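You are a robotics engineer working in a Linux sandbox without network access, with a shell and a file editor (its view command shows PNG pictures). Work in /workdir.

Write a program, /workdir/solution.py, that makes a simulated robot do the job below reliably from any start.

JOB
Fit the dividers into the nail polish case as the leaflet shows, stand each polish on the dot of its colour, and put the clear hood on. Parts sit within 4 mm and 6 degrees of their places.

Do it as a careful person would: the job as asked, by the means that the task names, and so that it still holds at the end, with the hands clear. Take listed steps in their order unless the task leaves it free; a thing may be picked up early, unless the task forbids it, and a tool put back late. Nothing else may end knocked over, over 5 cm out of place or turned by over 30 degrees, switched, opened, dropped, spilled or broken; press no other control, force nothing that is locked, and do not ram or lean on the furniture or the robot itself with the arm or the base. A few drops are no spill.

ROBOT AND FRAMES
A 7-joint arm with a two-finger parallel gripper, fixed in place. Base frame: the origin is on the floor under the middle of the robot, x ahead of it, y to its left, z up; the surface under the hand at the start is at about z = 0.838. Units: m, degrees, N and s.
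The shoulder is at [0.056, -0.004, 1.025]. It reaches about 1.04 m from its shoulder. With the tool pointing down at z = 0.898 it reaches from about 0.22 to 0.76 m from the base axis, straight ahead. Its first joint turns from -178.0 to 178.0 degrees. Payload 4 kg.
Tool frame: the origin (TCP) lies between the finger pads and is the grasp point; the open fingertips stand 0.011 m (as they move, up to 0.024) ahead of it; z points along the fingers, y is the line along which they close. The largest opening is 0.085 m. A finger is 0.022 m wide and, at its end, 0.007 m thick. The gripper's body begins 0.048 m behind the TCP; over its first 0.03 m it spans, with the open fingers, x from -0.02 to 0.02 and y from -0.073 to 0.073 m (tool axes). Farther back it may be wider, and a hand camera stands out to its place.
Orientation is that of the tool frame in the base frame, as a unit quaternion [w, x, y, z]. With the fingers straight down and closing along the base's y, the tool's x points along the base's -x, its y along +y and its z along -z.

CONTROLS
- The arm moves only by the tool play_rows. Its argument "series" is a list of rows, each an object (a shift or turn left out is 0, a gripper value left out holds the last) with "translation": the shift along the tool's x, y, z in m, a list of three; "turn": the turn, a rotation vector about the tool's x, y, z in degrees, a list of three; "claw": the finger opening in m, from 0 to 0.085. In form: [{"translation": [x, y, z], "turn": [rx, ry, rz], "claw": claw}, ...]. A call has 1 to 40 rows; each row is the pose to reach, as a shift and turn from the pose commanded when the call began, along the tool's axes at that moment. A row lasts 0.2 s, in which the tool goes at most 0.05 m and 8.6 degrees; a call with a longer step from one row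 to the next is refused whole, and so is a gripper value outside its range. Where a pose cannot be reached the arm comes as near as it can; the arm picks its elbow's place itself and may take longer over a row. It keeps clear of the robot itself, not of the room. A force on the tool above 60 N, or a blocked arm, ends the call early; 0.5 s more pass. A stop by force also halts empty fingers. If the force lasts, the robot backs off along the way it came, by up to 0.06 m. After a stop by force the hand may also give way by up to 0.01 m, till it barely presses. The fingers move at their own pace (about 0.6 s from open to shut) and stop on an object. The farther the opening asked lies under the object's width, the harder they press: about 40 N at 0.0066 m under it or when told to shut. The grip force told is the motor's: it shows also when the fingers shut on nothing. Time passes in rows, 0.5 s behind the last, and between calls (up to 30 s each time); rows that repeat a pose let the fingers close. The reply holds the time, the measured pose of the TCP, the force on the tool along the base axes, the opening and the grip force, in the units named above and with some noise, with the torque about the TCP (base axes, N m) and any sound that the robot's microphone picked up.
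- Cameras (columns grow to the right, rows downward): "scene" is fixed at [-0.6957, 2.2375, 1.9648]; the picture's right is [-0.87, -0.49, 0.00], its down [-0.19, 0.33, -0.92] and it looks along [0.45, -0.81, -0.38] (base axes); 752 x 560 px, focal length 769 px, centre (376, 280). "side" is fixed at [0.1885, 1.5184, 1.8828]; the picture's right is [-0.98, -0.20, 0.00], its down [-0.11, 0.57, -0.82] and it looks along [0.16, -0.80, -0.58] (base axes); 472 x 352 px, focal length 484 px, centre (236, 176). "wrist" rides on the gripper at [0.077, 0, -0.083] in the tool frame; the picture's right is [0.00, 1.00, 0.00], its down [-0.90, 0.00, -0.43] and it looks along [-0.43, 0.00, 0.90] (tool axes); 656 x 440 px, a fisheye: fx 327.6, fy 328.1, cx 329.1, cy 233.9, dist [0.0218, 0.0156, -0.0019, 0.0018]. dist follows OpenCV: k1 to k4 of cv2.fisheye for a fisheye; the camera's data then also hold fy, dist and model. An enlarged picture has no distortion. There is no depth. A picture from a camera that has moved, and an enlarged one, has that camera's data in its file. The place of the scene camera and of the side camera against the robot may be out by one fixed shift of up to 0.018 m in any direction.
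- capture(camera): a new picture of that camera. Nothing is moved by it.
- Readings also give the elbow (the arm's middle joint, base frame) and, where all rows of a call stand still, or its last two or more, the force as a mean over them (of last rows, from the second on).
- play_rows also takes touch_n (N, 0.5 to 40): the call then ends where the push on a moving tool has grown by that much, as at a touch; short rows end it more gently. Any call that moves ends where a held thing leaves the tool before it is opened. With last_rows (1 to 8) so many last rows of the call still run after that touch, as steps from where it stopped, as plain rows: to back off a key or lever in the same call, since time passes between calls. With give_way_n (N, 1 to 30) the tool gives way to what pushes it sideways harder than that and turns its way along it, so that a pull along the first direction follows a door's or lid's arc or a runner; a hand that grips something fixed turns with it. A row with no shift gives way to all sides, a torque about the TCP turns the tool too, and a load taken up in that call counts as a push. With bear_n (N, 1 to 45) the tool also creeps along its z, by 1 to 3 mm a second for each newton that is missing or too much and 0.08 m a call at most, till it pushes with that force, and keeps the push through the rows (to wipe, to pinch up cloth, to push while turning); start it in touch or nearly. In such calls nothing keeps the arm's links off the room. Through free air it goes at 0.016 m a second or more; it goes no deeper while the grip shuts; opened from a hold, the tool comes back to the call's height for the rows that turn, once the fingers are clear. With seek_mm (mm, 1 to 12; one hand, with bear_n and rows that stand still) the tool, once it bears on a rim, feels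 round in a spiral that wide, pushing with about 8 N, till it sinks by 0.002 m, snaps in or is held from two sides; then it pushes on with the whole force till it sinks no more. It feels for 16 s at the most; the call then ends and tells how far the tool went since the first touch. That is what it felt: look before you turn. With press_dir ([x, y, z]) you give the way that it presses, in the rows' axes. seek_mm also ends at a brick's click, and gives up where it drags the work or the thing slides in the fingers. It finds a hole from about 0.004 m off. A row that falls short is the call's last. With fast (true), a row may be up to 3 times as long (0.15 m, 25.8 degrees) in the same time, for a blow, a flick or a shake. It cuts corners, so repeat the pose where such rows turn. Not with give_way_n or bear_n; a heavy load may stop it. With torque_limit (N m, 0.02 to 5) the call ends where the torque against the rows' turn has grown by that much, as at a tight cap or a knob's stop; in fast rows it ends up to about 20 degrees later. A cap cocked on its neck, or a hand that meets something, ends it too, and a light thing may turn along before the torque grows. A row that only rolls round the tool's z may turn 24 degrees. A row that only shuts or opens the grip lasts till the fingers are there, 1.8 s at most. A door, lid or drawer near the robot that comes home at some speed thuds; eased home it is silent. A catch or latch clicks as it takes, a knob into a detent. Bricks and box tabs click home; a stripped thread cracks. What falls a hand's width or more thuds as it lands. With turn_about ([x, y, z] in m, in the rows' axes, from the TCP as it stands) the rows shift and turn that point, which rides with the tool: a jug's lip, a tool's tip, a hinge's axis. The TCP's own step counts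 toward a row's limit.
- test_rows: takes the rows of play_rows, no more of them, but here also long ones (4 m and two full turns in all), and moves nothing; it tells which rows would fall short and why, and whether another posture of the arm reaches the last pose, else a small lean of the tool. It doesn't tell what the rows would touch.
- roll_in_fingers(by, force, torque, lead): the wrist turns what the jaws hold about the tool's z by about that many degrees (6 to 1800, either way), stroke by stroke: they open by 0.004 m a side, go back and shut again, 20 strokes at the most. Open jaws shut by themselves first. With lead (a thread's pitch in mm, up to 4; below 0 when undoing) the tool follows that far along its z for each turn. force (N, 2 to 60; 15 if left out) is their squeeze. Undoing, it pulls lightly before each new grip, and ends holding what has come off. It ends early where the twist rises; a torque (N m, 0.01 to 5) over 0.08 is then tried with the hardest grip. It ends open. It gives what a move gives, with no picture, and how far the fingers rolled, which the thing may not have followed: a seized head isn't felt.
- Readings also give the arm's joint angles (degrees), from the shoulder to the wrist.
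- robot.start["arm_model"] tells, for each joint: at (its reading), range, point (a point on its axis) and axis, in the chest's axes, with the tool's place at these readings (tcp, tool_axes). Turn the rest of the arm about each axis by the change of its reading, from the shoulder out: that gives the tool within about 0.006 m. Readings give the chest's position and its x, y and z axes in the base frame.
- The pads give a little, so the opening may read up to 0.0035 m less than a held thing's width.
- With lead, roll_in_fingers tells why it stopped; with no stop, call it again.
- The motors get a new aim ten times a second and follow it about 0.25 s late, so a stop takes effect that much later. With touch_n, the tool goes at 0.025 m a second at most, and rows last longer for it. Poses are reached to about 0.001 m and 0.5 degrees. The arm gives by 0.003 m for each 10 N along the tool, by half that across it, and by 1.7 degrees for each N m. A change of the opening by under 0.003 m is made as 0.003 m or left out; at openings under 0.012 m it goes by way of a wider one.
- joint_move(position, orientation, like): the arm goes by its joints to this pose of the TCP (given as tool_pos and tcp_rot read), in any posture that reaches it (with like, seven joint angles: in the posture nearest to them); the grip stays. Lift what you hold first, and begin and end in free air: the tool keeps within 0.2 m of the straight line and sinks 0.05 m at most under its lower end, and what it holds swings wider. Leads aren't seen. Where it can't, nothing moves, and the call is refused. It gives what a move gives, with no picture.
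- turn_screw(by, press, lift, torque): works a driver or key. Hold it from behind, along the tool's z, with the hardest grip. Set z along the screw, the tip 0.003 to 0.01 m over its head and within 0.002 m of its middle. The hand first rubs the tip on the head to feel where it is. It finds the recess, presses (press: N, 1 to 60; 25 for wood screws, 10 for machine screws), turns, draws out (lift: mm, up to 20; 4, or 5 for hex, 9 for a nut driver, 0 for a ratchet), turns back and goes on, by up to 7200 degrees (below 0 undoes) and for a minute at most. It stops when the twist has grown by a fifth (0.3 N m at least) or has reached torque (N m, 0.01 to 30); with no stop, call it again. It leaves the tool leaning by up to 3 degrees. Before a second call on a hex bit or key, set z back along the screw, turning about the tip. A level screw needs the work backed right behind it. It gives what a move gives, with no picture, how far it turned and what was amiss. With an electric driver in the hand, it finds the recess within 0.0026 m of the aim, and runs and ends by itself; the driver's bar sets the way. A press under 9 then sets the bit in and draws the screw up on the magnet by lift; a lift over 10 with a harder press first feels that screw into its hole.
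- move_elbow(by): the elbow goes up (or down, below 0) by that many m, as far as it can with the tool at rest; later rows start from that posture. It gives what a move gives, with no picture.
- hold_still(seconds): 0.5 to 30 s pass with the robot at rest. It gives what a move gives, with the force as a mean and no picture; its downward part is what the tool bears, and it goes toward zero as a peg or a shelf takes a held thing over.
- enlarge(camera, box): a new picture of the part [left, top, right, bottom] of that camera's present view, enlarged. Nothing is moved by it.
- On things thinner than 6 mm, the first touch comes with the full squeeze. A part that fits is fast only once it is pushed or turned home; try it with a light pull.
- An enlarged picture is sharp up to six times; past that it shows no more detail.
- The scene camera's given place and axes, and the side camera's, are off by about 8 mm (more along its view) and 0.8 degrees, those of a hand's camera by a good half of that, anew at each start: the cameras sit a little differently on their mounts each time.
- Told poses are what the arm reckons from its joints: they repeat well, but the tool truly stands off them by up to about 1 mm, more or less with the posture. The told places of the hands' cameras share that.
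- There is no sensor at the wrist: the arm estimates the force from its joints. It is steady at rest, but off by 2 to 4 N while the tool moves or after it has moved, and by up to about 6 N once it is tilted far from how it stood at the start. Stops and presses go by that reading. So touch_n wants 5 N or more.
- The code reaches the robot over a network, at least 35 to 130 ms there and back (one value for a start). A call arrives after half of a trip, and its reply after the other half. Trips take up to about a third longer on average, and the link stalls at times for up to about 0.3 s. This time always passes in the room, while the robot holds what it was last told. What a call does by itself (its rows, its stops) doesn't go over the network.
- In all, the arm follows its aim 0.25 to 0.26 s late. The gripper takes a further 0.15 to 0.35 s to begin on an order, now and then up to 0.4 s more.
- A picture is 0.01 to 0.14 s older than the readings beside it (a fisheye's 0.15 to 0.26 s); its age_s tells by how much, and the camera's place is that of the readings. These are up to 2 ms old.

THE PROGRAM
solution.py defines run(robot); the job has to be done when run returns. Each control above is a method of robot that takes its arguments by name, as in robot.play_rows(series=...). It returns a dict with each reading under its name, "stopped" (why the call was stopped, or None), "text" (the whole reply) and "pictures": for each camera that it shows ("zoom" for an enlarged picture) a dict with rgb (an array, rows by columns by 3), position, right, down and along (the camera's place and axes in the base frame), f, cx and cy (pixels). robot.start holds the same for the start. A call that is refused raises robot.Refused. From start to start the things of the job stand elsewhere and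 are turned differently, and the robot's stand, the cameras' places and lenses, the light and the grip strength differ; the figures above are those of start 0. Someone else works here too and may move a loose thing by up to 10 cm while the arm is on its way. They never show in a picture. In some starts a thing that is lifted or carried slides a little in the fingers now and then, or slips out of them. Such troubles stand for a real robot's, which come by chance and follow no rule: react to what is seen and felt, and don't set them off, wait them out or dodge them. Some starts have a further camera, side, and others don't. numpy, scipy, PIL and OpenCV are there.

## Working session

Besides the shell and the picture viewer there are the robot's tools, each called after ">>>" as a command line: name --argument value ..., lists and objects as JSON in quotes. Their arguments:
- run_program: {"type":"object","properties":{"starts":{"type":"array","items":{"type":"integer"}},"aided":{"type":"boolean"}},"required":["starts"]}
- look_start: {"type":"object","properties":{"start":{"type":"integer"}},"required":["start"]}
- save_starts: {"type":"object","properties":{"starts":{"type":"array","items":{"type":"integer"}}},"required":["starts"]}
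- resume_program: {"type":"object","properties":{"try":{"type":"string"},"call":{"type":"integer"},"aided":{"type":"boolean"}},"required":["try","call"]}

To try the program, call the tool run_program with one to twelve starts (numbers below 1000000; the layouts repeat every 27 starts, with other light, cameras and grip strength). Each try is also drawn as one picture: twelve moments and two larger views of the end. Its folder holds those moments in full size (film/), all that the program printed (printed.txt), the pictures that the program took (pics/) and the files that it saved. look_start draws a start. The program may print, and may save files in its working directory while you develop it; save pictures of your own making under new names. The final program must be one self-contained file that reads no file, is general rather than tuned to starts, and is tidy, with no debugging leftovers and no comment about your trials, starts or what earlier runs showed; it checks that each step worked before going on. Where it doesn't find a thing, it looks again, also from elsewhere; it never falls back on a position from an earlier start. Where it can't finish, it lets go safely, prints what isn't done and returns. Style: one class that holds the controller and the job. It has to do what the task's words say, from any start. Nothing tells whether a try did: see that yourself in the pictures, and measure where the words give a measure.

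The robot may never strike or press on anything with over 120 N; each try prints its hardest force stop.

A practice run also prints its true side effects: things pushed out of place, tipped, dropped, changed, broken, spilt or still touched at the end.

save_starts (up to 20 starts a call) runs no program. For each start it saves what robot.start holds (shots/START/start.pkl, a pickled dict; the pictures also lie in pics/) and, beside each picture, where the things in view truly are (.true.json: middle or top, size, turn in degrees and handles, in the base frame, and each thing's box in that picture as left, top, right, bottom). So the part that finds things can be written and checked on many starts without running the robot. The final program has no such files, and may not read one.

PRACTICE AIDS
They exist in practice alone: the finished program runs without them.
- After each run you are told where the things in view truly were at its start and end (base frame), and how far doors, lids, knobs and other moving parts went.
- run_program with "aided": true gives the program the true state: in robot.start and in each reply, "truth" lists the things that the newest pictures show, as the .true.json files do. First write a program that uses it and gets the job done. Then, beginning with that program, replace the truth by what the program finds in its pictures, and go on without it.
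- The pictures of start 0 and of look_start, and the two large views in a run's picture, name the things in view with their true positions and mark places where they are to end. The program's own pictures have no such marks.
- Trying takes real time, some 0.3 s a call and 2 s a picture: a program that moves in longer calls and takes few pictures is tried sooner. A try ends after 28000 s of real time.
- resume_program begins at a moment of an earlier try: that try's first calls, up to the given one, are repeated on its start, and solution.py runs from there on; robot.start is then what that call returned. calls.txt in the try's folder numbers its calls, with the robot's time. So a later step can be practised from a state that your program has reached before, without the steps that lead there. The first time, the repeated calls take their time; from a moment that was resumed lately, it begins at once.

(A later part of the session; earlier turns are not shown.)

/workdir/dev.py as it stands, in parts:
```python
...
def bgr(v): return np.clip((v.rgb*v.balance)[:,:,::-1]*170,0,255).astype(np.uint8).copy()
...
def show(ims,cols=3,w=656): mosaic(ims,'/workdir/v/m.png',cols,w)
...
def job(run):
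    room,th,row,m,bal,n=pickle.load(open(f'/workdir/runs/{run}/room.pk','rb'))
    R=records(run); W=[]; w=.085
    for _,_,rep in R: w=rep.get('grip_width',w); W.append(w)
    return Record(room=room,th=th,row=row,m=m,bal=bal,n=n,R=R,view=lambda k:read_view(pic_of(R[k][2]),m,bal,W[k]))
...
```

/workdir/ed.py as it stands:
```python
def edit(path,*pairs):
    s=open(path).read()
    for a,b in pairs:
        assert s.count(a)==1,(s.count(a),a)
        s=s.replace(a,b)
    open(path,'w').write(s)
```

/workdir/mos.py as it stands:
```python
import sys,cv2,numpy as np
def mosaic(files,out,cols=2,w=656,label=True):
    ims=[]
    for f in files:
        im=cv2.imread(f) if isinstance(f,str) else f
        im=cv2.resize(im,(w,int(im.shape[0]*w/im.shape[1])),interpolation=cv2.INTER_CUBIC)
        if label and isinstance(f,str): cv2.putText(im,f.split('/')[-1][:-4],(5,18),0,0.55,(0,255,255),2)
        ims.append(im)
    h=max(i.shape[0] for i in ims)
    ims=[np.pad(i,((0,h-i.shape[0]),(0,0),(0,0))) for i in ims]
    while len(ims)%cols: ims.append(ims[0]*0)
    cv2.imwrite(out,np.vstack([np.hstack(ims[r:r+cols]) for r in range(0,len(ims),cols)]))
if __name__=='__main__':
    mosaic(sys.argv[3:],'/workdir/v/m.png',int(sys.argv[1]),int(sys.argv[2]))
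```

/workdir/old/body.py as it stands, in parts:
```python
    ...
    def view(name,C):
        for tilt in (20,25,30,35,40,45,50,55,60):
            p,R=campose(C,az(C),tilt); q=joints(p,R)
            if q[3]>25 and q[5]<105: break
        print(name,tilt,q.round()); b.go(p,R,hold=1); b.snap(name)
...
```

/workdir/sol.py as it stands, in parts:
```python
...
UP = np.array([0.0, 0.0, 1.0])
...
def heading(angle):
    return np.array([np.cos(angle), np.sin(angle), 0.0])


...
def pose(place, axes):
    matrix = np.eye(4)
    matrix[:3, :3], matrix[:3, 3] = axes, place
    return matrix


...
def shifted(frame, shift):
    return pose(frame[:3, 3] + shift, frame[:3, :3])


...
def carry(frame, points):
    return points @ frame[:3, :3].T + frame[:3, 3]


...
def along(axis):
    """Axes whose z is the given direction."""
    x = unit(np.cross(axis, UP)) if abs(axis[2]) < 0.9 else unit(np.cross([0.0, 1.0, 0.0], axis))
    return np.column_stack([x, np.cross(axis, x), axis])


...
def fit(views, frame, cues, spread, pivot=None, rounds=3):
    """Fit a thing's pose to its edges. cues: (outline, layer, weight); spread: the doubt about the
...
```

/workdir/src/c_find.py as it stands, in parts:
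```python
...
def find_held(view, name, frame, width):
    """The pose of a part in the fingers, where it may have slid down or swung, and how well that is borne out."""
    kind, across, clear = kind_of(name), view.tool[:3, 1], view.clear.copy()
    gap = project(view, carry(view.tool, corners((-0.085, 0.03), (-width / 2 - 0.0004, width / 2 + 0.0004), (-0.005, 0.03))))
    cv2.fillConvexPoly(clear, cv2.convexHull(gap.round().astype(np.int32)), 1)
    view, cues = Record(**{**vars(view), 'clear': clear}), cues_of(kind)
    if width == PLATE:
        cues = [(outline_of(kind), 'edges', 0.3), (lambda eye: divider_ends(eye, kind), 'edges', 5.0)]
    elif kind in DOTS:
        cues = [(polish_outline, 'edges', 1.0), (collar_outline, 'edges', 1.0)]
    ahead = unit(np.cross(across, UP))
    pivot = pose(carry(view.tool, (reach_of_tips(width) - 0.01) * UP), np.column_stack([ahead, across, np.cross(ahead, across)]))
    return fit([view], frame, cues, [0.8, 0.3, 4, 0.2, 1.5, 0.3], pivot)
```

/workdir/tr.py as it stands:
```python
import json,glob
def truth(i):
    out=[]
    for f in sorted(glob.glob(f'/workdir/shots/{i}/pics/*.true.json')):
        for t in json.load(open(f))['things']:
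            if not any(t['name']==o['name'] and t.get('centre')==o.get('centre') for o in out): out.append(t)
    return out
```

```bash
cd /workdir && cat src/e_plan.py; cat drop.py x3.py x4.py rec.py mk.py
```

```text
# ------------------------------------------------------------------ planning

SPARE = 0.014
TIGHT = 0.2


def seat_of(name):
    """Where a part belongs, in the case's axes."""
    kind, side = kind_of(name), 1 if name.endswith('1') else -1
    if kind in DOTS:
        return flat_pose(*PITCH * DOTS[kind], 0.0, 0.0)
    if kind == 'grey':
        return flat_pose(0.0, side * SLOT['brown'], 0.0, 0.0)
    return flat_pose(side * SLOT['grey'], 0.0, 0.0, np.pi / 2) if kind == 'brown' else np.eye(4)


def rise_of(name):
    """How high over a place a part is brought before it is lowered."""
    return 0.075 if kind_of(name) in LENGTH else 0.09


def turns_of(name, frame):
    """The turns about its own z that leave a part the same."""
    count = 2 if name not in DOTS else 24 if tilt_of(frame) < 10 else 72
    return np.array([flat_pose(0, 0, 0, 2 * np.pi * k / count) for k in range(count)])


def grasp_at(point, width, inset, axes, cost, dip=0.0):
    """A way to hold a part, with the fingertips by inset beyond a point of it; they go on by dip till they touch down."""
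    return Record(tool=pose(point - (reach_of_tips(width) - inset) * axes[:, 2], axes), width=width, cost=cost, dip=dip)


def grasps_of(name, frame):
    """Ways to hold a part, with the tool's pose in the part's axes."""
    def leaning(lean, yaw=0):
        return hand_axes(np.radians(yaw), np.radians(lean))

    if name == 'hood':
        return [grasp_at((KNOB_TOP - 0.009) * UP, 2 * KNOB, 0.010 - abs(lean) / 7000, leaning(lean, yaw), 0.0)
                for yaw in range(0, 180, 15) for lean in range(-40, 41, 10)]
    if has_fallen(name, frame):
        by_faces = [grasp_at(np.array([x, 0, WALL]), PLATE, inset, leaning(lean), 40 * abs(x) - 60 * inset, 0.0015)
                    for x in (-0.04, 0.0, 0.04) for lean in range(-30, 31, 10) for inset in (0.018, 0.013, 0.008)]
        return by_faces + [grasp_at(MIDDLE + [x, 0, 0], WALL, 0.0, spin([np.pi / 2, 0, 0]) @ leaning(0, yaw), 30 * abs(x), 0.002)
                           for x in np.linspace(-1, 1, 15) * (LENGTH[kind_of(name)] / 2 - 0.003) for yaw in (0, 180)]
    if name not in DOTS:
        return [grasp_at((WALL - 0.008) * UP, PLATE, inset, leaning(lean), -60 * inset)
                for lean in range(-30, 31, 5) for inset in (0.014, 0.009)]
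    widest = 45 if tilt_of(frame) < 10 else 130
    grasps = [grasp_at(height * UP, width, inset, leaning(lean), cost - 60 * inset) for lean in range(-widest, widest + 1, 5)
              for height, width, cost in ((0.058, 0.016, 0.0), (0.016, 0.0296, 0.3)) for inset in (0.010, 0.007, 0.004)]
    if tilt_of(frame) > 45:
        grasps += [grasp_at(0.007 * UP, 0.0296, 0.005, leaning(side * lean), 0.6) for side in (-1, 1) for lean in range(115, 181, 5)]
    return grasps


def ease_of(room, things, name, frame, tools, rises, width):
    """How easily the open hand comes down its rise to each pose on a part: 1 is with comfort, 0 means touching."""
    balls = hand_balls(width + SPARE) + [0, 0, reach_of_tips(width) - reach_of_tips(width + SPARE), 0]
    others = {other: place for other, place in things.items() if other != name}
    ease = np.minimum(slack(tools) / 6, 3.0)
    for part in (0.0, 1.0, 0.5, 0.25, 0.75, 0.12):
        alive = ease > TIGHT
        if alive.any():
            raised = tools[alive]
            raised[:, :3, 3] += part * rises[alive]
            ease[alive] = np.min([ease[alive], slack(raised) / 6, room_at(room, others, raised, balls) / 0.01,
                                  3.0 * (room_at(None, {name: frame}, raised, balls) > 0.007)], 0)
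    return ease


def best_turns(room, things, name, frame, grasps, slanting=False):
    """For each grasp of a part at this pose: the best merit, its ease, and the turn of the part that gives it.
    The hand comes straight down or, slanting, along its fingers."""
    turns, found = turns_of(name, frame), []
    for grasp in grasps:
        tools = frame @ turns @ grasp.tool
        rises = -0.12 * tools[:, :3, 2] if slanting else np.tile(rise_of(name) * UP, (len(tools), 1))
        ease = ease_of(room, things, name, frame, tools, rises, grasp.width)
        awkward = (np.degrees(np.arccos(np.clip(-tools[:, 2, 2], -1, 1))) / 35) ** 1.5 + (joints_for(tools)[6] / 130) ** 2
        merit = 10 * np.minimum(ease, 1) + np.minimum(ease, 2) - awkward - 2 * slanting
        k = np.argmax(merit)
        found.append(Record(grasp=grasp, merit=merit[k], ease=ease[k], turn=turns[k], rise=rises[k]))
    return [option for option in found if option.ease > TIGHT]


def plan_move(room, things, name, goals, slanting=False):
    """The best way to take a part to one of the goals, given as (pose, cost), or None."""
    grasps = grasps_of(name, things[name])
    picks = {id(pick.grasp): pick for pick in best_turns(room, things, name, things[name], grasps, slanting)}
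    plans = []
    for goal, cost in goals:
        for put in best_turns(room, things, name, goal, [pick.grasp for pick in picks.values()]):
            pick = picks[id(put.grasp)]
            plans.append(Record(name=name, grasp=put.grasp, pick=pick.turn, rise=pick.rise, put=put.turn, goal=goal,
                                ease=min(pick.ease, put.ease), merit=pick.merit + put.merit - cost - put.grasp.cost))
    return best_of(plans)


def ease_in(plan):
    return plan.ease if plan else 0.0


def best_of(plans):
    return max(filter(None, plans), key=lambda plan: plan.merit, default=None)


def resting_places(room, things, name):
    """Goals on the bare counter: upright, or for a lying bottle also lying another way."""
    frame, others = things[name], {other: place for other, place in things.items() if other != name}
    upright = flat_pose(*frame[:2, 3], COUNTER, azimuth(frame[:3, 0]))
    goals = [(shifted(upright, shift), 1.5 + 3 * np.linalg.norm(shift)) for shift in free_spots(room, others, upright, name, 4)]
    if tilt_of(frame) > 45:
        for turn in (-np.pi / 2, np.pi / 2):
            lying = lying_polish(frame[:3, 3], azimuth(frame[:3, 3] - SHOULDER) + turn)
            goals += [(shifted(lying, shift), 8.0) for shift in free_spots(room, others, lying, name, 1)]
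    return goals


def ledges_of(hood):
    """Poses in which a divider lies flat on the hood, its top edge standing out so far that its faces can be pinched."""
    outs = [heading(k * np.pi / 2) for k in range(4)]
    return [hood @ pose(out * (abs(out) @ HOOD + 0.014 - WALL) + (HOOD[2] + PLATE / 2) * UP,
                        np.column_stack([np.cross(UP, out), UP, out])) for out in outs]


def plan_rescue(room, things, name, seat):
    """The next move for a fallen divider: by its faces to its seat, else by its edges onto the hood,
    which may first have to go to a place with room beside it."""
    def onward(there):
        return plan_move(room, there, name, [(seat, 0.0)], slanting=True)

    plan = onward(things)
    if ease_in(plan) > 0.45 or 'hood' not in things:
        return plan
    on_hood = things[name][2, 3] > COUNTER + HOOD[2]
    for hood, _ in [(things['hood'], 0.0)] + ([] if on_hood else resting_places(room, things, 'hood')):
        there = {**things, 'hood': hood}
        nexts = [(ledge, onward({**there, name: ledge})) for ledge in ledges_of(hood)]
        laying = plan_move(room, there, name, [(ledge, -then.merit) for ledge, then in nexts if ease_in(then) > 0.6], slanting=True)
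        if laying and hood is not things['hood']:
            laying = plan_move(room, things, 'hood', [(hood, 0.0)])
        if ease_in(laying) > max(ease_in(plan), 0.3):
            return laying
    return plan


def plan_shove(room, things, name):
    """The best way to slide a fallen divider lengthwise into the open with the shut fingers, or None."""
    frame, others = things[name], {other: place for other, place in things.items() if other != name}
    half, balls, plans = LENGTH[kind_of(name)] / 2, thing_balls(name), []
    for sign, length in product((-1, 1), (0.03, 0.06, 0.09, 0.12)):
        way = sign * heading(azimuth(frame[:3, 0]))
        slid = np.array([shifted(frame, part * length * way + 0.008 * UP) for part in np.linspace(0, 1, 40)])
        gaps, ending = room_at(room, others, slid, balls), carry(np.linalg.inv(room.row), slid[-1, :3, 3])
        if gaps.min() < min(gaps[0], 0.0) - 0.003 or ending[1] < -0.2:
            continue
        over = carry(slid[-1], MIDDLE) + reach_of_tips(WALL) * UP
        hands = np.array([pose(over, hand_axes(azimuth(way) + yaw)) for yaw in (0, np.pi)])
        gain = 100 * np.clip(room_at(room, others, hands, hand_balls(WALL + SPARE)).max(), -0.02, 0.02) + 4 * length
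        for height, aside, yaw in product((0.005, 0.011, 0.017, 0.029), (-0.007, 0.0, 0.007), np.arange(4) * np.pi / 2):
            end = carry(frame, np.array([-sign * half, 0.0, height])) + aside * np.cross(UP, way)
            start = pose(end - 0.02 * way + reach_of_tips(0.0) * UP, hand_axes(azimuth(way) + yaw))
            tools = np.array([shifted(start, part * shift) for shift in (0.09 * UP, (length + 0.01) * way) for part in np.linspace(0, 1, 12)])
            ease = min(slack(tools).min() / 6, room_at(room, others, tools, hand_balls(0.0)).min() / 0.01, 1.0)
            plans.append(Record(start=start, shift=(length + 0.01) * way, ease=ease,
                                merit=ease + gain - 20 * (abs(height - WALL / 2) + abs(aside))))
    return best_of([plan for plan in plans if plan.ease > TIGHT])


def plan_way(room, things, name, seat):
    """The best plan that brings a part to its seat, if one is given, or else to a better place on the counter."""
    if has_fallen(name, things[name]):
        return plan_rescue(room, things, name, seat)
    goals = [] if seat is None else [(seat, 0.0)]
    plan = plan_move(room, things, name, goals) if goals else None
    if not goals or name in DOTS and ease_in(plan) < 1:
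        goals += resting_places(room, things, name)
        plan = plan_move(room, things, name, goals)
    if name in DOTS and ease_in(plan) < 0.8:
        plan = best_of([plan, plan_move(room, things, name, goals, slanting=True)])
    return plan


def plan_route(room, things, start, end, balls):
    """The lowest way from start to end on which the balls keep clear of everything, and its ease."""
    def drawn_in(tool, z, radius):
        offset = level(tool[:3, 3] - SHOULDER, 0.0)
        return pose(level(SHOULDER + unit(offset) * min(np.linalg.norm(offset), radius), z), tool[:3, :3])

    def upright(tool):
        turn = np.arccos(np.clip(-tool[2, 2], -1, 1)) * unit(np.cross(tool[:3, 2], -UP))
        return pose(tool[:3, 3], spin(turn) @ tool[:3, :3])

    ends = np.array([start, end])
    room_at_ends, leeway = room_at(room, things, ends, balls) - 0.002, min(slack(ends).min() - 3, 3)
    routes = []
    for lift, radius, levelled in product((0.0, 0.03, 0.06, 0.11, 0.18), (1.0, 0.58, 0.48), (False, True)):
        heights = np.maximum(ends[:, 2, 3], min(ends[:, 2, 3].min() + lift, 1.18))
        first, last = (drawn_in(tool, z, radius) for tool, z in zip(ends, heights))
        stops = [first, upright(first), upright(last), last] if levelled else [first, last]
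        path = straight(start, first) + [tool for a, b in zip(stops, stops[1:]) for tool in [a] + swung(a, b)]
        path += [last] + straight(last, end)
        dense = np.array([tool for a, b in zip([start] + path, path) for tool in straight(a, b, 0.012, 3.0)])
        wanted = np.minimum(0.035, np.min(room_at_ends + 0.25 * np.linalg.norm(dense[:, None, :3, 3] - ends[:, :3, 3], axis=-1), 1))
        ease = 1 + min(np.min((room_at(room, things, dense, balls) - wanted) / np.maximum(wanted, 0.01)),
                       (slack(dense).min() - leeway) / 8)
        routes.append((min(ease, 1) - 0.01 * len(routes), path))
        if ease >= 0.95:
            break
    return max(routes, key=lambda route: route[0])


import zlib
class DropRec(Rec):
    fuse=None
    def play_rows(s,**kw):
        rows=kw['series']; hit=s.fuse is not None and s.fuse<len(rows)
        if hit:
            rows=[dict(r) for r in rows[:s.fuse+4]]
            for r in rows[s.fuse:]: r['claw']=min(.085,s.width+.012)
            kw={**kw,'series':rows}; s.fuse=None
        elif s.fuse is not None: s.fuse-=len(rows)
        rep=s.r.play_rows(**kw); Rec.n+=1; s.save('play_rows',kw,rep)
        return {**rep,'grip_width':0.0} if hit else rep
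class Dropper(Fitter):
    drops={}
    def set_fingers(self,opening):
        Fitter.set_fingers(self,opening)
        n=getattr(self,'picking',None)
        if n in self.drops and opening<self.pw:
            self.robot.fuse=self.drops.pop(n); self.robot.width=self.pw; note('FUSE',n,self.robot.fuse)
    def pick(self,plan):
        self.picking,self.pw=plan.name,plan.grasp.width
        try: return Fitter.pick(self,plan)
        finally: self.picking=None
def rng_of(robot): return np.random.default_rng(zlib.crc32(robot.start['pictures']['wrist']['rgb'].tobytes()))
class Short(Dropper):
    def assemble(self):
        if self.row is None: self.find_work()
        self.survey()
        for name in STEPS[:4]: self.do_step(name)
def run(robot):
    np.set_printoptions(suppress=True,linewidth=200)
    rng=rng_of(robot); F=Short(DropRec(robot))
    F.drops={STEPS[k]:int(rng.integers(4,26)) for k in (rng.integers(0,2),rng.integers(2,4))}
    F.work()
class Late(Dropper):
    hood_fuse=None
    def pick(self,plan):
        if plan.name=='hood' and plan.seats and self.hood_fuse is not None:
            self.drops['hood'],self.hood_fuse=self.hood_fuse,None
        try: return Dropper.pick(self,plan)
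        finally: self.lastname=plan.name
    def back_off(self):
        Dropper.back_off(self)
        if self.lastname=='hood' and self.hood_fuse is None and 'hood' not in self.things:
            self.lastname=''
            self.rise_over(carry(self.row,np.array([.05,-.1,0.])))
            T=[t for t in self.robot.capture(camera='wrist')['truth'] if t['name']=='clear hood']
            if T: note('INSPECT',T[0]); dump('hood.pk',(self.things,self.seated)); self.inspect(np.array(T[0]['centre']),.12)
def run(robot):
    np.set_printoptions(suppress=True,linewidth=200)
    rng=rng_of(robot); F=Late(DropRec(robot))
    names=list(rng.choice(list(DOTS),3,replace=False))
    F.drops={str(n):int(rng.integers(10,34)) for n in names}; F.hood_fuse=int(rng.integers(14,28))
    F.work()


# ---- development only
import pickle, time
_log = None
def fmt(f): return '%s yaw %.1f tilt %s'%((f[:3,3]*1e3).round(1),np.degrees(azimuth(f[:3,0])),np.degrees(np.cross(UP,f[:3,2])[:2]).round(1))
def note(*a):
    global _log
    if _log is None: _log=open('log.txt','w')
    print('[%d]'%Rec.n,*[fmt(x) if isinstance(x,np.ndarray) and x.shape==(4,4) else round(float(x),4) if isinstance(x,(float,np.floating)) else x for x in a],file=_log,flush=True)
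def change_text(a,b):
    c=change_between(a,b); return 'd%s r%s'%((c[:3]*1e3).round(1),np.degrees(c[3:]).round(1))
def plan_text(p,th):
    t=th[p.name]@p.pick@p.grasp.tool; g=p.goal@p.put@p.grasp.tool
    ti=lambda t:np.degrees(np.arccos(min(1,-t[2,2])))
    return 'm%.1f e%.2f w%d lean %d>%d q7 %d>%d'%(p.merit,p.ease,p.grasp.width*1e3,round(ti(t)),round(ti(g)),joints_for(t)[6],joints_for(g)[6])
def dump(name,x): pickle.dump(x,open(name,'wb'))
class Rec:
    n=0
    def __init__(s,robot):
        s.r=robot; s.start=robot.start; s.Refused=robot.Refused; s.f=open('rec.pk','wb'); s.save('start',{},robot.start)
    def save(s,name,kw,rep):
        rep=dict(rep)
        if rep.get('pictures'):
            rep['pictures']={k:{**p,'rgb':cv2.imencode('.png',p['rgb'])[1]} for k,p in rep['pictures'].items() if k in('wrist','zoom')}
        pickle.dump((name,kw,rep),s.f); s.f.flush()
    def __getattr__(s,name):
        def call(**kw):
            rep=getattr(s.r,name)(**kw); Rec.n+=1; s.save(name,kw,rep); return rep
        return call
def run(robot):  # dev
    np.set_printoptions(suppress=True,linewidth=200)
    Fitter(Rec(robot)).work()
"""python3 mk.py [--final] [extra files]: build solution.py. Lines ending in #D are for development only."""
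import glob,sys,re
final='--final' in sys.argv
src=''.join(open(f).read() for f in sorted(glob.glob('/workdir/src/*.py')))
if final:
    src=''.join(l for l in src.splitlines(True) if not l.rstrip().endswith('#D'))
else:
    src+=open('/workdir/rec.py').read()+''.join(open(f).read() for f in sys.argv[1:])
open('/workdir/solution.py','w').write(src)
```

```bash
cd /workdir && cat dev.py ed.py ls.sh; cat t57.py; ./ls.sh 025 149 40
```

```text
import pickle,glob,os,sys,time
import numpy as np, cv2
src=''.join(open(f).read() for f in sorted(glob.glob('/workdir/src/*.py')))
open('/workdir/sol.py','w').write(src)
sys.path.insert(0,'/workdir')
from sol import *
import sol
def oldview(f,mount=np.zeros(6),bal=np.ones(3)/170):
    d=pickle.load(open(f,'rb')); v=read_view(d['pic'],mount,bal,d['w']); v.truth=d['truth']; return v
def bgr(v): return np.clip((v.rgb*v.balance)[:,:,::-1]*170,0,255).astype(np.uint8).copy()
def draw(im,v,frame,outline,col=(0,255,255),k=1):
    _,px,t,n=edge_probe(v,frame,outline)
    for p,tt in zip(px,t): cv2.line(im,tuple((((p-tt*.7+.5)*k-.5)*16).astype(int)),tuple((((p+tt*.7+.5)*k-.5)*16).astype(int)),col,1,cv2.LINE_AA,4)
    return im
from mos import mosaic
def show(ims,cols=3,w=656): mosaic(ims,'/workdir/v/m.png',cols,w)
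def g8(a,lo=0,hi=1): return cv2.cvtColor((np.clip((a-lo)/(hi-lo),0,1)*255).astype(np.uint8),cv2.COLOR_GRAY2BGR)
def lv(f,mount=None):
    d=pickle.load(open(f,'rb')); v=read_view(d['pic'],d['mount'] if mount is None else mount,d['bal'],d['w']); v.truth=d['truth']; v.d=d; return v
def fmt(f): return '%s yaw %.2f tilt %s'%((f[:3,3]*1e3).round(2),np.degrees(azimuth(f[:3,0])),np.degrees(np.cross(UP,f[:3,2])[:2]).round(2))
def big(v,k=1.5): return cv2.resize(bgr(v),None,fx=k,fy=k,interpolation=cv2.INTER_CUBIC)
def tframe(t,z=None): return flat_pose(*t['centre'][:2],t['foot_top_z'][0] if z is None else z,np.radians(t['yaw']))
def tget(v,name): return [t for t in v.truth if t['name']==name]
def records(run):
    out=[]
    with open(f'/workdir/runs/{run}/rec.pk','rb') as f:
        while True:
            try: out.append(pickle.load(f))
            except EOFError: return out
def pic_of(rep):
    p=dict(list(rep['pictures'].values())[0]); p['rgb']=cv2.imdecode(p['rgb'],1); return p
def views_of(run,mount=np.zeros(6),bal=np.ones(3)/170,lo=1,hi=9999):
    V={}; w=.085
    for n,(name,kw,rep) in enumerate(records(run)):
        w=rep.get('grip_width',w)
        if name in('capture','enlarge') and lo<=n<=hi: V[n]=read_view(pic_of(rep),mount,bal,w)
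    return V
from tr import truth
LAY=list(range(27))
def data(i):
    run=[r for r in ('013','012','011','010') if os.path.exists(f'/workdir/runs/{r}_start{i}/cal.pk') and (r,i)!=('013',6)][0]+f'_start{i}'
    m,bal,case,row,n=pickle.load(open(f'/workdir/runs/{run}/cal.pk','rb'))
    V=list(views_of(run,m,bal,lo=n).values())
    T={}
    for t in truth(i): T.setdefault(t['name'],[]).append(t)
    return Record(case=case,row=row,S=[v for v in V if v.dist is not None],Z=[v for v in V if v.dist is None],T=T,run=run,m=m,bal=bal)
def axis_err(f,t):
    c=f[:3,3]+.036*f[:3,2]; return '%s tilt %.0f/%d'%(((c-t['centre'])*1e3).round(1),tilt_of(f),t['tilt'])
def roomim(room,things,k=3):
    solid=room.gaps<0; h=np.where(solid.any(0),room.heights[len(room.heights)-1-np.argmax(solid[::-1],0)],COUNTER)
    im=cv2.applyColorMap((ramp(h,COUNTER,1.16)*255).astype(np.uint8),cv2.COLORMAP_TURBO)
    im[room.board&~solid.any(0)]=(80,140,180); im[room.counter&~room.board&~solid.any(0)]=(90,90,90)
    im=cv2.resize(im,None,fx=k,fy=k,interpolation=cv2.INTER_NEAREST)
    for n,f in things.items():
        p=grid_index(room.grid,carry(f,bounds(n)))*k+k/2
        cv2.polylines(im,[cv2.convexHull(p.astype(np.int32))],True,(255,255,255),1)
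    return im[::-1]
np.set_printoptions(suppress=True,linewidth=200)
def job(run):
    room,th,row,m,bal,n=pickle.load(open(f'/workdir/runs/{run}/room.pk','rb'))
    R=records(run); W=[]; w=.085
    for _,_,rep in R: w=rep.get('grip_width',w); W.append(w)
    return Record(room=room,th=th,row=row,m=m,bal=bal,n=n,R=R,view=lambda k:read_view(pic_of(R[k][2]),m,bal,W[k]))
def state(run,n): return Record(**pickle.load(open(f'/workdir/v/state_{run}_{n}.pk','rb')))
exec(open('/workdir/rec.py').read().split('class Rec')[0].replace('def fmt','def fmt2'))
def edit(path,*pairs):
    s=open(path).read()
    for a,b in pairs:
        assert s.count(a)==1,(s.count(a),a)
        s=s.replace(a,b)
    open(path,'w').write(s)
#!/bin/bash
# ls.sh run startpattern n : short log
grep -vE '^\[[0-9]+\]    (play|straighten)|route|candidate|inspected|case again|search case' runs/$1/log.txt | awk "/$2/{f=1} f" | sed 's/ tilt \[[^]]*\]//g; s/ d\[[^]]*\] r\[[^]]*\]//; s/array//g; s/  */ /g' | cut -c1-${4:-120} | head -${3:-40}
from dev import *
ims=[]
for s in (156,157,145,146,147):
    run=f'025_start{s}'; J=job(run); l=[l for l in open(f'runs/{run}/log.txt') if 'INSPECT' in l][0]
    n=int(l[1:].split(']')[0]); T=eval(l.split('INSPECT ')[1]); c=np.array(T['centre'])
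    Z=[J.view(k) for k in range(n+1,n+12) if J.R[k][0]=='enlarge'][:3]
    V=[J.view(k) for k in range(n+1,n+40) if J.R[k][0]=='capture'][:14]
    sc0,g=find_hood(V,J.row[:3,3],.55)[0]; t=time.time()
    sc,f=find_leaning_hood(Z,g)
    print(s,'%.2f'%sc0,'%.2f'%sc,((carry(f,.052*UP)-c)*1e3).round(1),'tilt %.1f/%d'%(tilt_of(f),T['tilt']),'yaw %.0f/%d'%(np.degrees(azimuth(f[:3,0])),T['yaw']),'t %.0f'%(time.time()-t),flush=True)
    ims.append(draw(draw(bgr(Z[0]),Z[0],f,hood_outline),Z[0],f,knob_outline))
show(ims,5,390)grep: runs/025/log.txt: No such file or directory
```

```bash
cd /workdir && grep -nE '^\[(19[5-9]|20[0-9]|21[0-9])\]' runs/025_start149/log.txt | cut -c1-220 | head -50
```

```text
238:[195]   route 1.0 10
239:[196]    play 11 [ 264.2  378.4 1165.7] err [-0.2 -0.1 -0.3] 0.4 F [-3.9, -0.6, 1.0] w 0.0851 0.0 q [63  1  2 87  0 72  1]  
240:[197]   route 1.0 9
241:[198]    play 10 [ 299.2  544.1 1165.7] err [-0.5  0.2 -0.1] 0.2 F [-2.7, -0.7, 1.3] w 0.0851 0.1 q [67 25  2 56 -1 79  1]  
242:[199]   inspected 0.4349 [294.1 565.3 846. ] yaw -0.0 tilt [-0.  0.]
243:[199] candidate pink 0.4344 [230.9 529.8 845. ] yaw -0.0 tilt [-0.  0.]
244:[199] candidate yellow 0.4031 [194.5 588.2 846.5] yaw 0.0 tilt [-0.  0.]
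245:[199] candidate orange 0.6686 [374.6 567.5 845.1] yaw -0.0 tilt [-0. -0.]
246:[199] candidate red 0.4777 [318.5 647.  844.9] yaw 0.0 tilt [0. 0.]
247:[199] PLAN teal [410.9 163.3 852.7] yaw -162.8 tilt [54.7 16.9] m15.4 e2.35 w29 lean 0>0 q7 85>84 [0.   0.   0.09]
248:[199]   route 1.0 18
249:[200]    play 19 [483.2 114.3 955.9] err [ 0.5 -0.1  0.6] 0.2 F [-2.0, 0.8, -0.5] w 0.07 0.1 q [17 22  2 96 -1 62 86]  
250:[201] again teal 0.747 0.7727 d[-0.2 -0.  -0.6] r[0.  0.2 0. ] [480.5 130.7 852.7] yaw -169.9 tilt [56.4 10. ]
251:[202]    play 3 [483.3 114.9 937.9] err [-0.1  0.6  0.8] 0.3 F [-1.4, -1.4, 0.2] w 0.0439 0.1 q [18 24  4 97 -2 59 87]  
252:[203]    play 15 [483.3 114.9 865.9] err [0.4 0.2 0.2] 0.3 F [-1.9, -1.4, -0.7] w 0.0439 0.0 q [ 17  30   3 103  -2  47  87]  
253:[204]    play 3 [483.4 115.  866. ] err [0.3 0.1 0.1] 0.2 F [-2.0, -1.3, -0.8] w 0.0297 37.2 q [ 17  30   3 103  -2  47  87]  
254:[205]    play 6 [483.5 115.  886. ] err [-0.1 -0.1  0.2] 0.1 F [0.3, -1.6, -0.7] w 0.0297 38.0 q [ 17  28   3 102  -2  50  87]  
255:[206]    play 6 [483.3 114.9 955.9] err [ 0.6 -0.2  0.7] 0.3 F [-1.9, -1.0, -2.0] w 0.0297 37.9 q [17 22  2 96 -1 62 86]  
256:[206]   route 1.0 6
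257:[207]    play 7 [415.6 148.1 956.1] err [ 0.4  0.  -0.1] 0.4 F [-0.2, -0.7, -1.6] w 0.0297 38.1 q [ 21  16  -1 105   0  59  84]  
258:[208] in hand teal 0.4788 d[ 0.2 -0.1 -2.4] r[ 0.  -0.3  0. ] [411.2 163.5 945. ] yaw 140.7 tilt [54.8 16.7]
259:[209]    play 4 [415.8 147.9 935.7] err [ 0.2 -0.   0. ] 0.3 F [-1.5, -0.5, -0.6] w 0.0297 37.9 q [ 23  18   1 107   0  55  85]  
260:[210]    play 13 [415.8 147.9 878.7] err [ 0.1 -0.  -0.1] 0.2 F [-1.1, -0.3, 0.2] w 0.0297 37.2 q [ 23  23   0 112   0  44  86]  
261:[211]    play 11 [415.8 147.9 856.7] err [-0.3 -0.2 19.5] 0.2 F [-2.3, -1.8, 1.5] w 0.0297 38.2 q [ 22  23   0 113   0  44  85] stopped in row 4: the force on the tool changed by as much as was asked; the commanded p
262:[211] lowered 0.0125
263:[212]    play 9 [415.8 147.9 953.7] err [-0.5  0.4  0.5] 0.2 F [-0.5, -0.7, -0.8] w 0.0297 37.5 q [ 22  16   0 106   0  58  85]  
264:[212] TROUBLE there is no place for the teal part 
265:[214]    play 7 [ 415.7  148.  1020. ] err [ 0.2 -0.3  0.2] 0.1 F [-3.5, -1.3, -1.1] w 0.0297 37.3 q [22 12 -1 98  0 70 85]  
266:[214]   route 1.0 7
267:[215]    play 8 [483.4 114.8 953.7] err [ 0.3  0.1 -0.4] 0.3 F [-2.1, 0.2, -1.3] w 0.0297 37.8 q [16 23  2 96 -1 62 86]  
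268:[216] in hand teal 0.3707 d[ 0.  -0.   0.4] r[-0.  -0.3  0. ] [480.8 130.7 941.9] yaw 29.9 tilt [56.4  9.9]
269:[217]    play 3 [483.4 114.8 936. ] err [ 0.1  0.2 -0.2] 0.4 F [-1.7, -0.3, -0.1] w 0.0297 37.6 q [16 24  2 98 -2 58 87]  
270:[218]    play 13 [483.4 114.8 879. ] err [-0.3 -0.  -0.1] 0.4 F [-2.2, -0.5, -0.3] w 0.0297 37.8 q [ 16  28   3 103  -3  49  88]  
271:[219]    play 11 [483.4 114.8 857. ] err [ 0.4 -0.1 19.5] 0.4 F [-2.0, -0.9, -0.9] w 0.0297 37.1 q [ 16  29   3 103  -3  49  88] stopped in row 5: the force on the tool changed by as much as was asked; the commanded 
272:[219] lowered 0.0125
```

```bash
cd /workdir && cat > t59.py <<'E'
from dev import *
J=job('025_start149'); ims=[]
for k in (208,216):
    v=J.view(k); T=[t for t in J.R[k][2]['truth'] if 'teal' in t['name']]; print(T)
    ims.append(bgr(v))
show(ims,2)
print([t for t in J.R[201][2]['truth'] if 'teal' in t['name']])
E
python3 t59.py
```

```text
[{'name': 'teal nail polish', 'centre': [0.421, 0.132, 0.932], 'size': [0.03, 0.03, 0.072], 'yaw': -164.0, 'tilt': 91, 'foot_top_z': [0.911, 0.953]}]
[{'name': 'teal nail polish', 'centre': [0.486, 0.098, 0.929], 'size': [0.03, 0.03, 0.072], 'yaw': -171.0, 'tilt': 92, 'foot_top_z': [0.908, 0.951]}]
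[{'name': 'teal nail polish', 'centre': [0.486, 0.095, 0.853], 'size': [0.03, 0.03, 0.072], 'yaw': -170.0, 'tilt': 91, 'foot_top_z': [0.833, 0.873]}]
```

View /workdir/v/m.png

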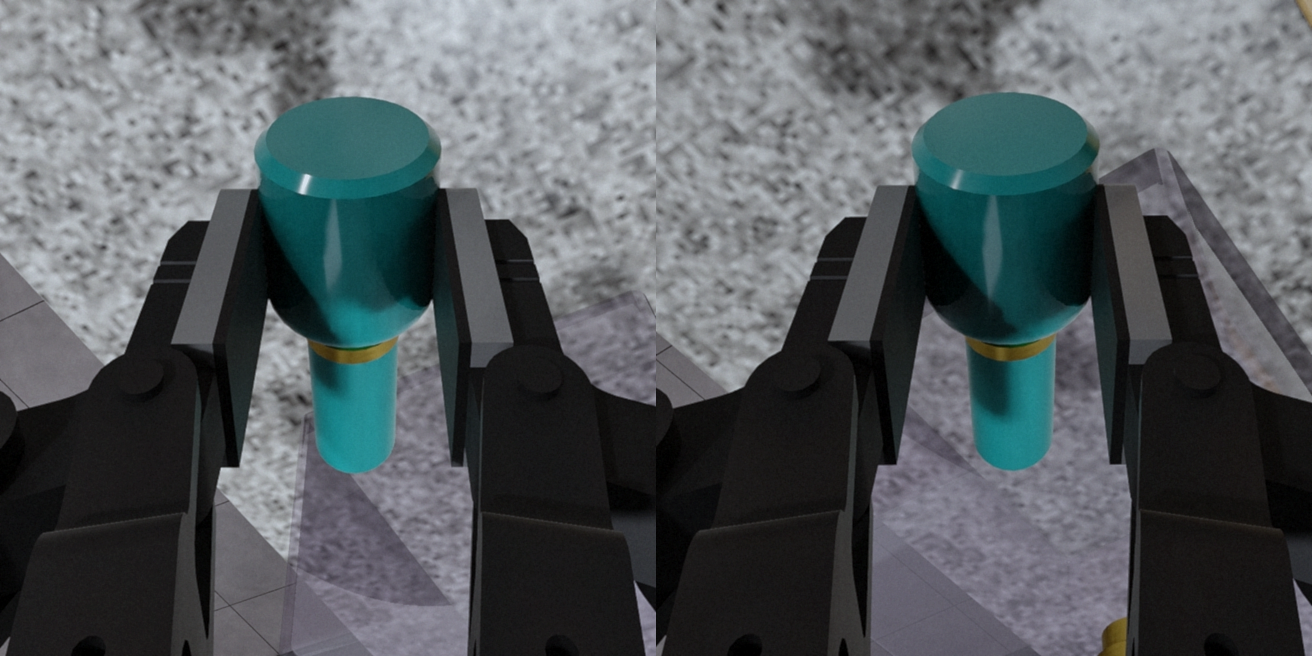

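```bash
cd /workdir && python3 - <<'E'
from ed import edit
edit('src/c_find.py',
("""    return fit([view], frame, cues, [0.8, 0.3, 4, 0.2, 1.5, 0.3], pivot)""",
"""    found = [fit([view], shifted(frame, -drop * UP), cues, [0.8, 0.3, 4, 0.2, 1.5, 0.3], pivot) for drop in (0.0, 0.008, 0.014)]
    best = max(found, key=lambda item: item[1])
    return best if best[1] > found[0][1] + 0.1 else found[0]"""))
E
cat > t60.py <<'E'
# in-hand refits on recorded runs: first guess vs lower guesses
from dev import *
import re
def parse(l):
    m=re.search(r'\[\s*([-\d.]+)\s+([-\d.]+)\s+([-\d.]+)\s*\] yaw ([-\d.]+) tilt \[\s*([-\d.]+)\s+([-\d.]+)\s*\]',l); return [float(x) for x in m.groups()]
J=job('025_start149')
for k in (208,216):
    v=J.view(k); T=[t for t in J.R[k][2]['truth'] if 'teal' in t['name']][0]
    ang=np.radians({208:-162.8+90,216:-169.9+90}[k]); 
    c=np.array(T['centre'])+[0,0,.011]
    f=pose(c-.036*heading(ang),along(heading(ang)))
    g,s=find_held(v,'teal',f,.0296); print(s,(carry(g,.036*UP)-T['centre'])*1e3)
E
python3 t60.py; cat sl.py | head -30; ls runs | tr '\n' ' '
```

```text
0.8378415393567177 [0.21813808 0.10911336 0.32425059]
0.43041022252331235 [-0.05958195  0.52861857  1.54964527]
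"""true movement of held parts in the hand, per carry"""
from ev import *
def tool_of(rep):
    w,x,y,z=rep['tcp_rot']; return pose(rep['tool_pos'],Rotation.from_quat([x,y,z,w]).as_matrix())
for run in sys.argv[1:]:
    R=records(run); cur=None; out=[]
    for n,(name,kw,rep) in enumerate(R):
        if 'tcp_rot' not in rep or 'truth' not in rep: continue
        T=tool_of(rep); hold=rep['grip_force']>8 and rep['grip_width']>.002
        ts=[t for t in rep['truth'] if ('polish' in t['name'] or 'divider' in t['name'] or 'hood' in t['name']) and 'board' not in t['name'] and 'case' not in t['name']]
        if hold and cur is None and ts:
            t=min(ts,key=lambda t:np.linalg.norm(T[:3,3]+.03*T[:3,2]-t['centre'])); cur=[t['name'],n,carry(np.linalg.inv(T),np.array(t['centre'])),np.zeros(3),rep['grip_force'],rep['t']]; ev=[]
        elif cur:
            c=[t for t in ts if t['name']==cur[0]]
            if hold and c:
                p=min((carry(np.linalg.inv(T),np.array(t['centre']))-cur[2] for t in c),key=np.linalg.norm)*1e3
                if np.linalg.norm(p-cur[3])>2: ev.append('%d:%s(lean %.0f,t+%.0f)'%(n,p.round(1),180-tilt_of(T),rep['t']-cur[5])); cur[3]=p
            if not hold:
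                if 'left the tool' in (rep.get('stopped') or ''): ev.append('OUT at %d t+%.1f'%(n,rep['t']-cur[5]))
                out.append('%s@%d %s'%(cur[0].replace(' nail polish','').replace(' divider',''),cur[1],' '.join(ev)) if ev else '.'); F=cur[4]; cur=None
    print(run,'grip',F if out else '',' | '.join(out))
003_start6 004_start8 005_start8 006_start8 007_start17 007_start19 007_start24 007_start4 008_start0 008_start12 008_start17 009_start0 009_start17 010_start0 010_start1 010_start2 010_start3 010_start5 010_start6 010_start7 010_start8 010_start9 011_start10 011_start12 011_start24 011_start26 011_start6 012_start11 012_start13 012_start14 012_start15 012_start16 012_start17 012_start18 012_start19 012_start20 012_start21 012_start26 012_start4 013_start10 013_start15 013_start22 013_start23 013_start24 013_start25 013_start3 013_start5 013_start6 013_start8 014_start0 014_start22 015_start22 016_start22 016_start28 016_start29 016_start30 016_start32 016_start34 017_start29 017_start30 017_start31 017_start33 017_start36 017_start37 017_start38 017_start39 018_start58 018_start62 018_start67 018_start69 018_start71 018_start73 018_start77 018_start78 019_start81 019_start82 019_start83 019_start84 019_start86 019_start87 019_start88 019_start90 020_start100 020_start105 020_start112 020_start114 020_start115 020_start96 020_start98 020_start99 021_start108 021_start109 021_start110 021_start111 021_start113 021_start117 021_start118 021_start126 024_start135 024_start136 024_start137 024_start138 024_start140 024_start141 024_start142 024_start144 025_start145 025_start146 025_start147 025_start149 025_start151 025_start155 025_start156 025_start157 
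```

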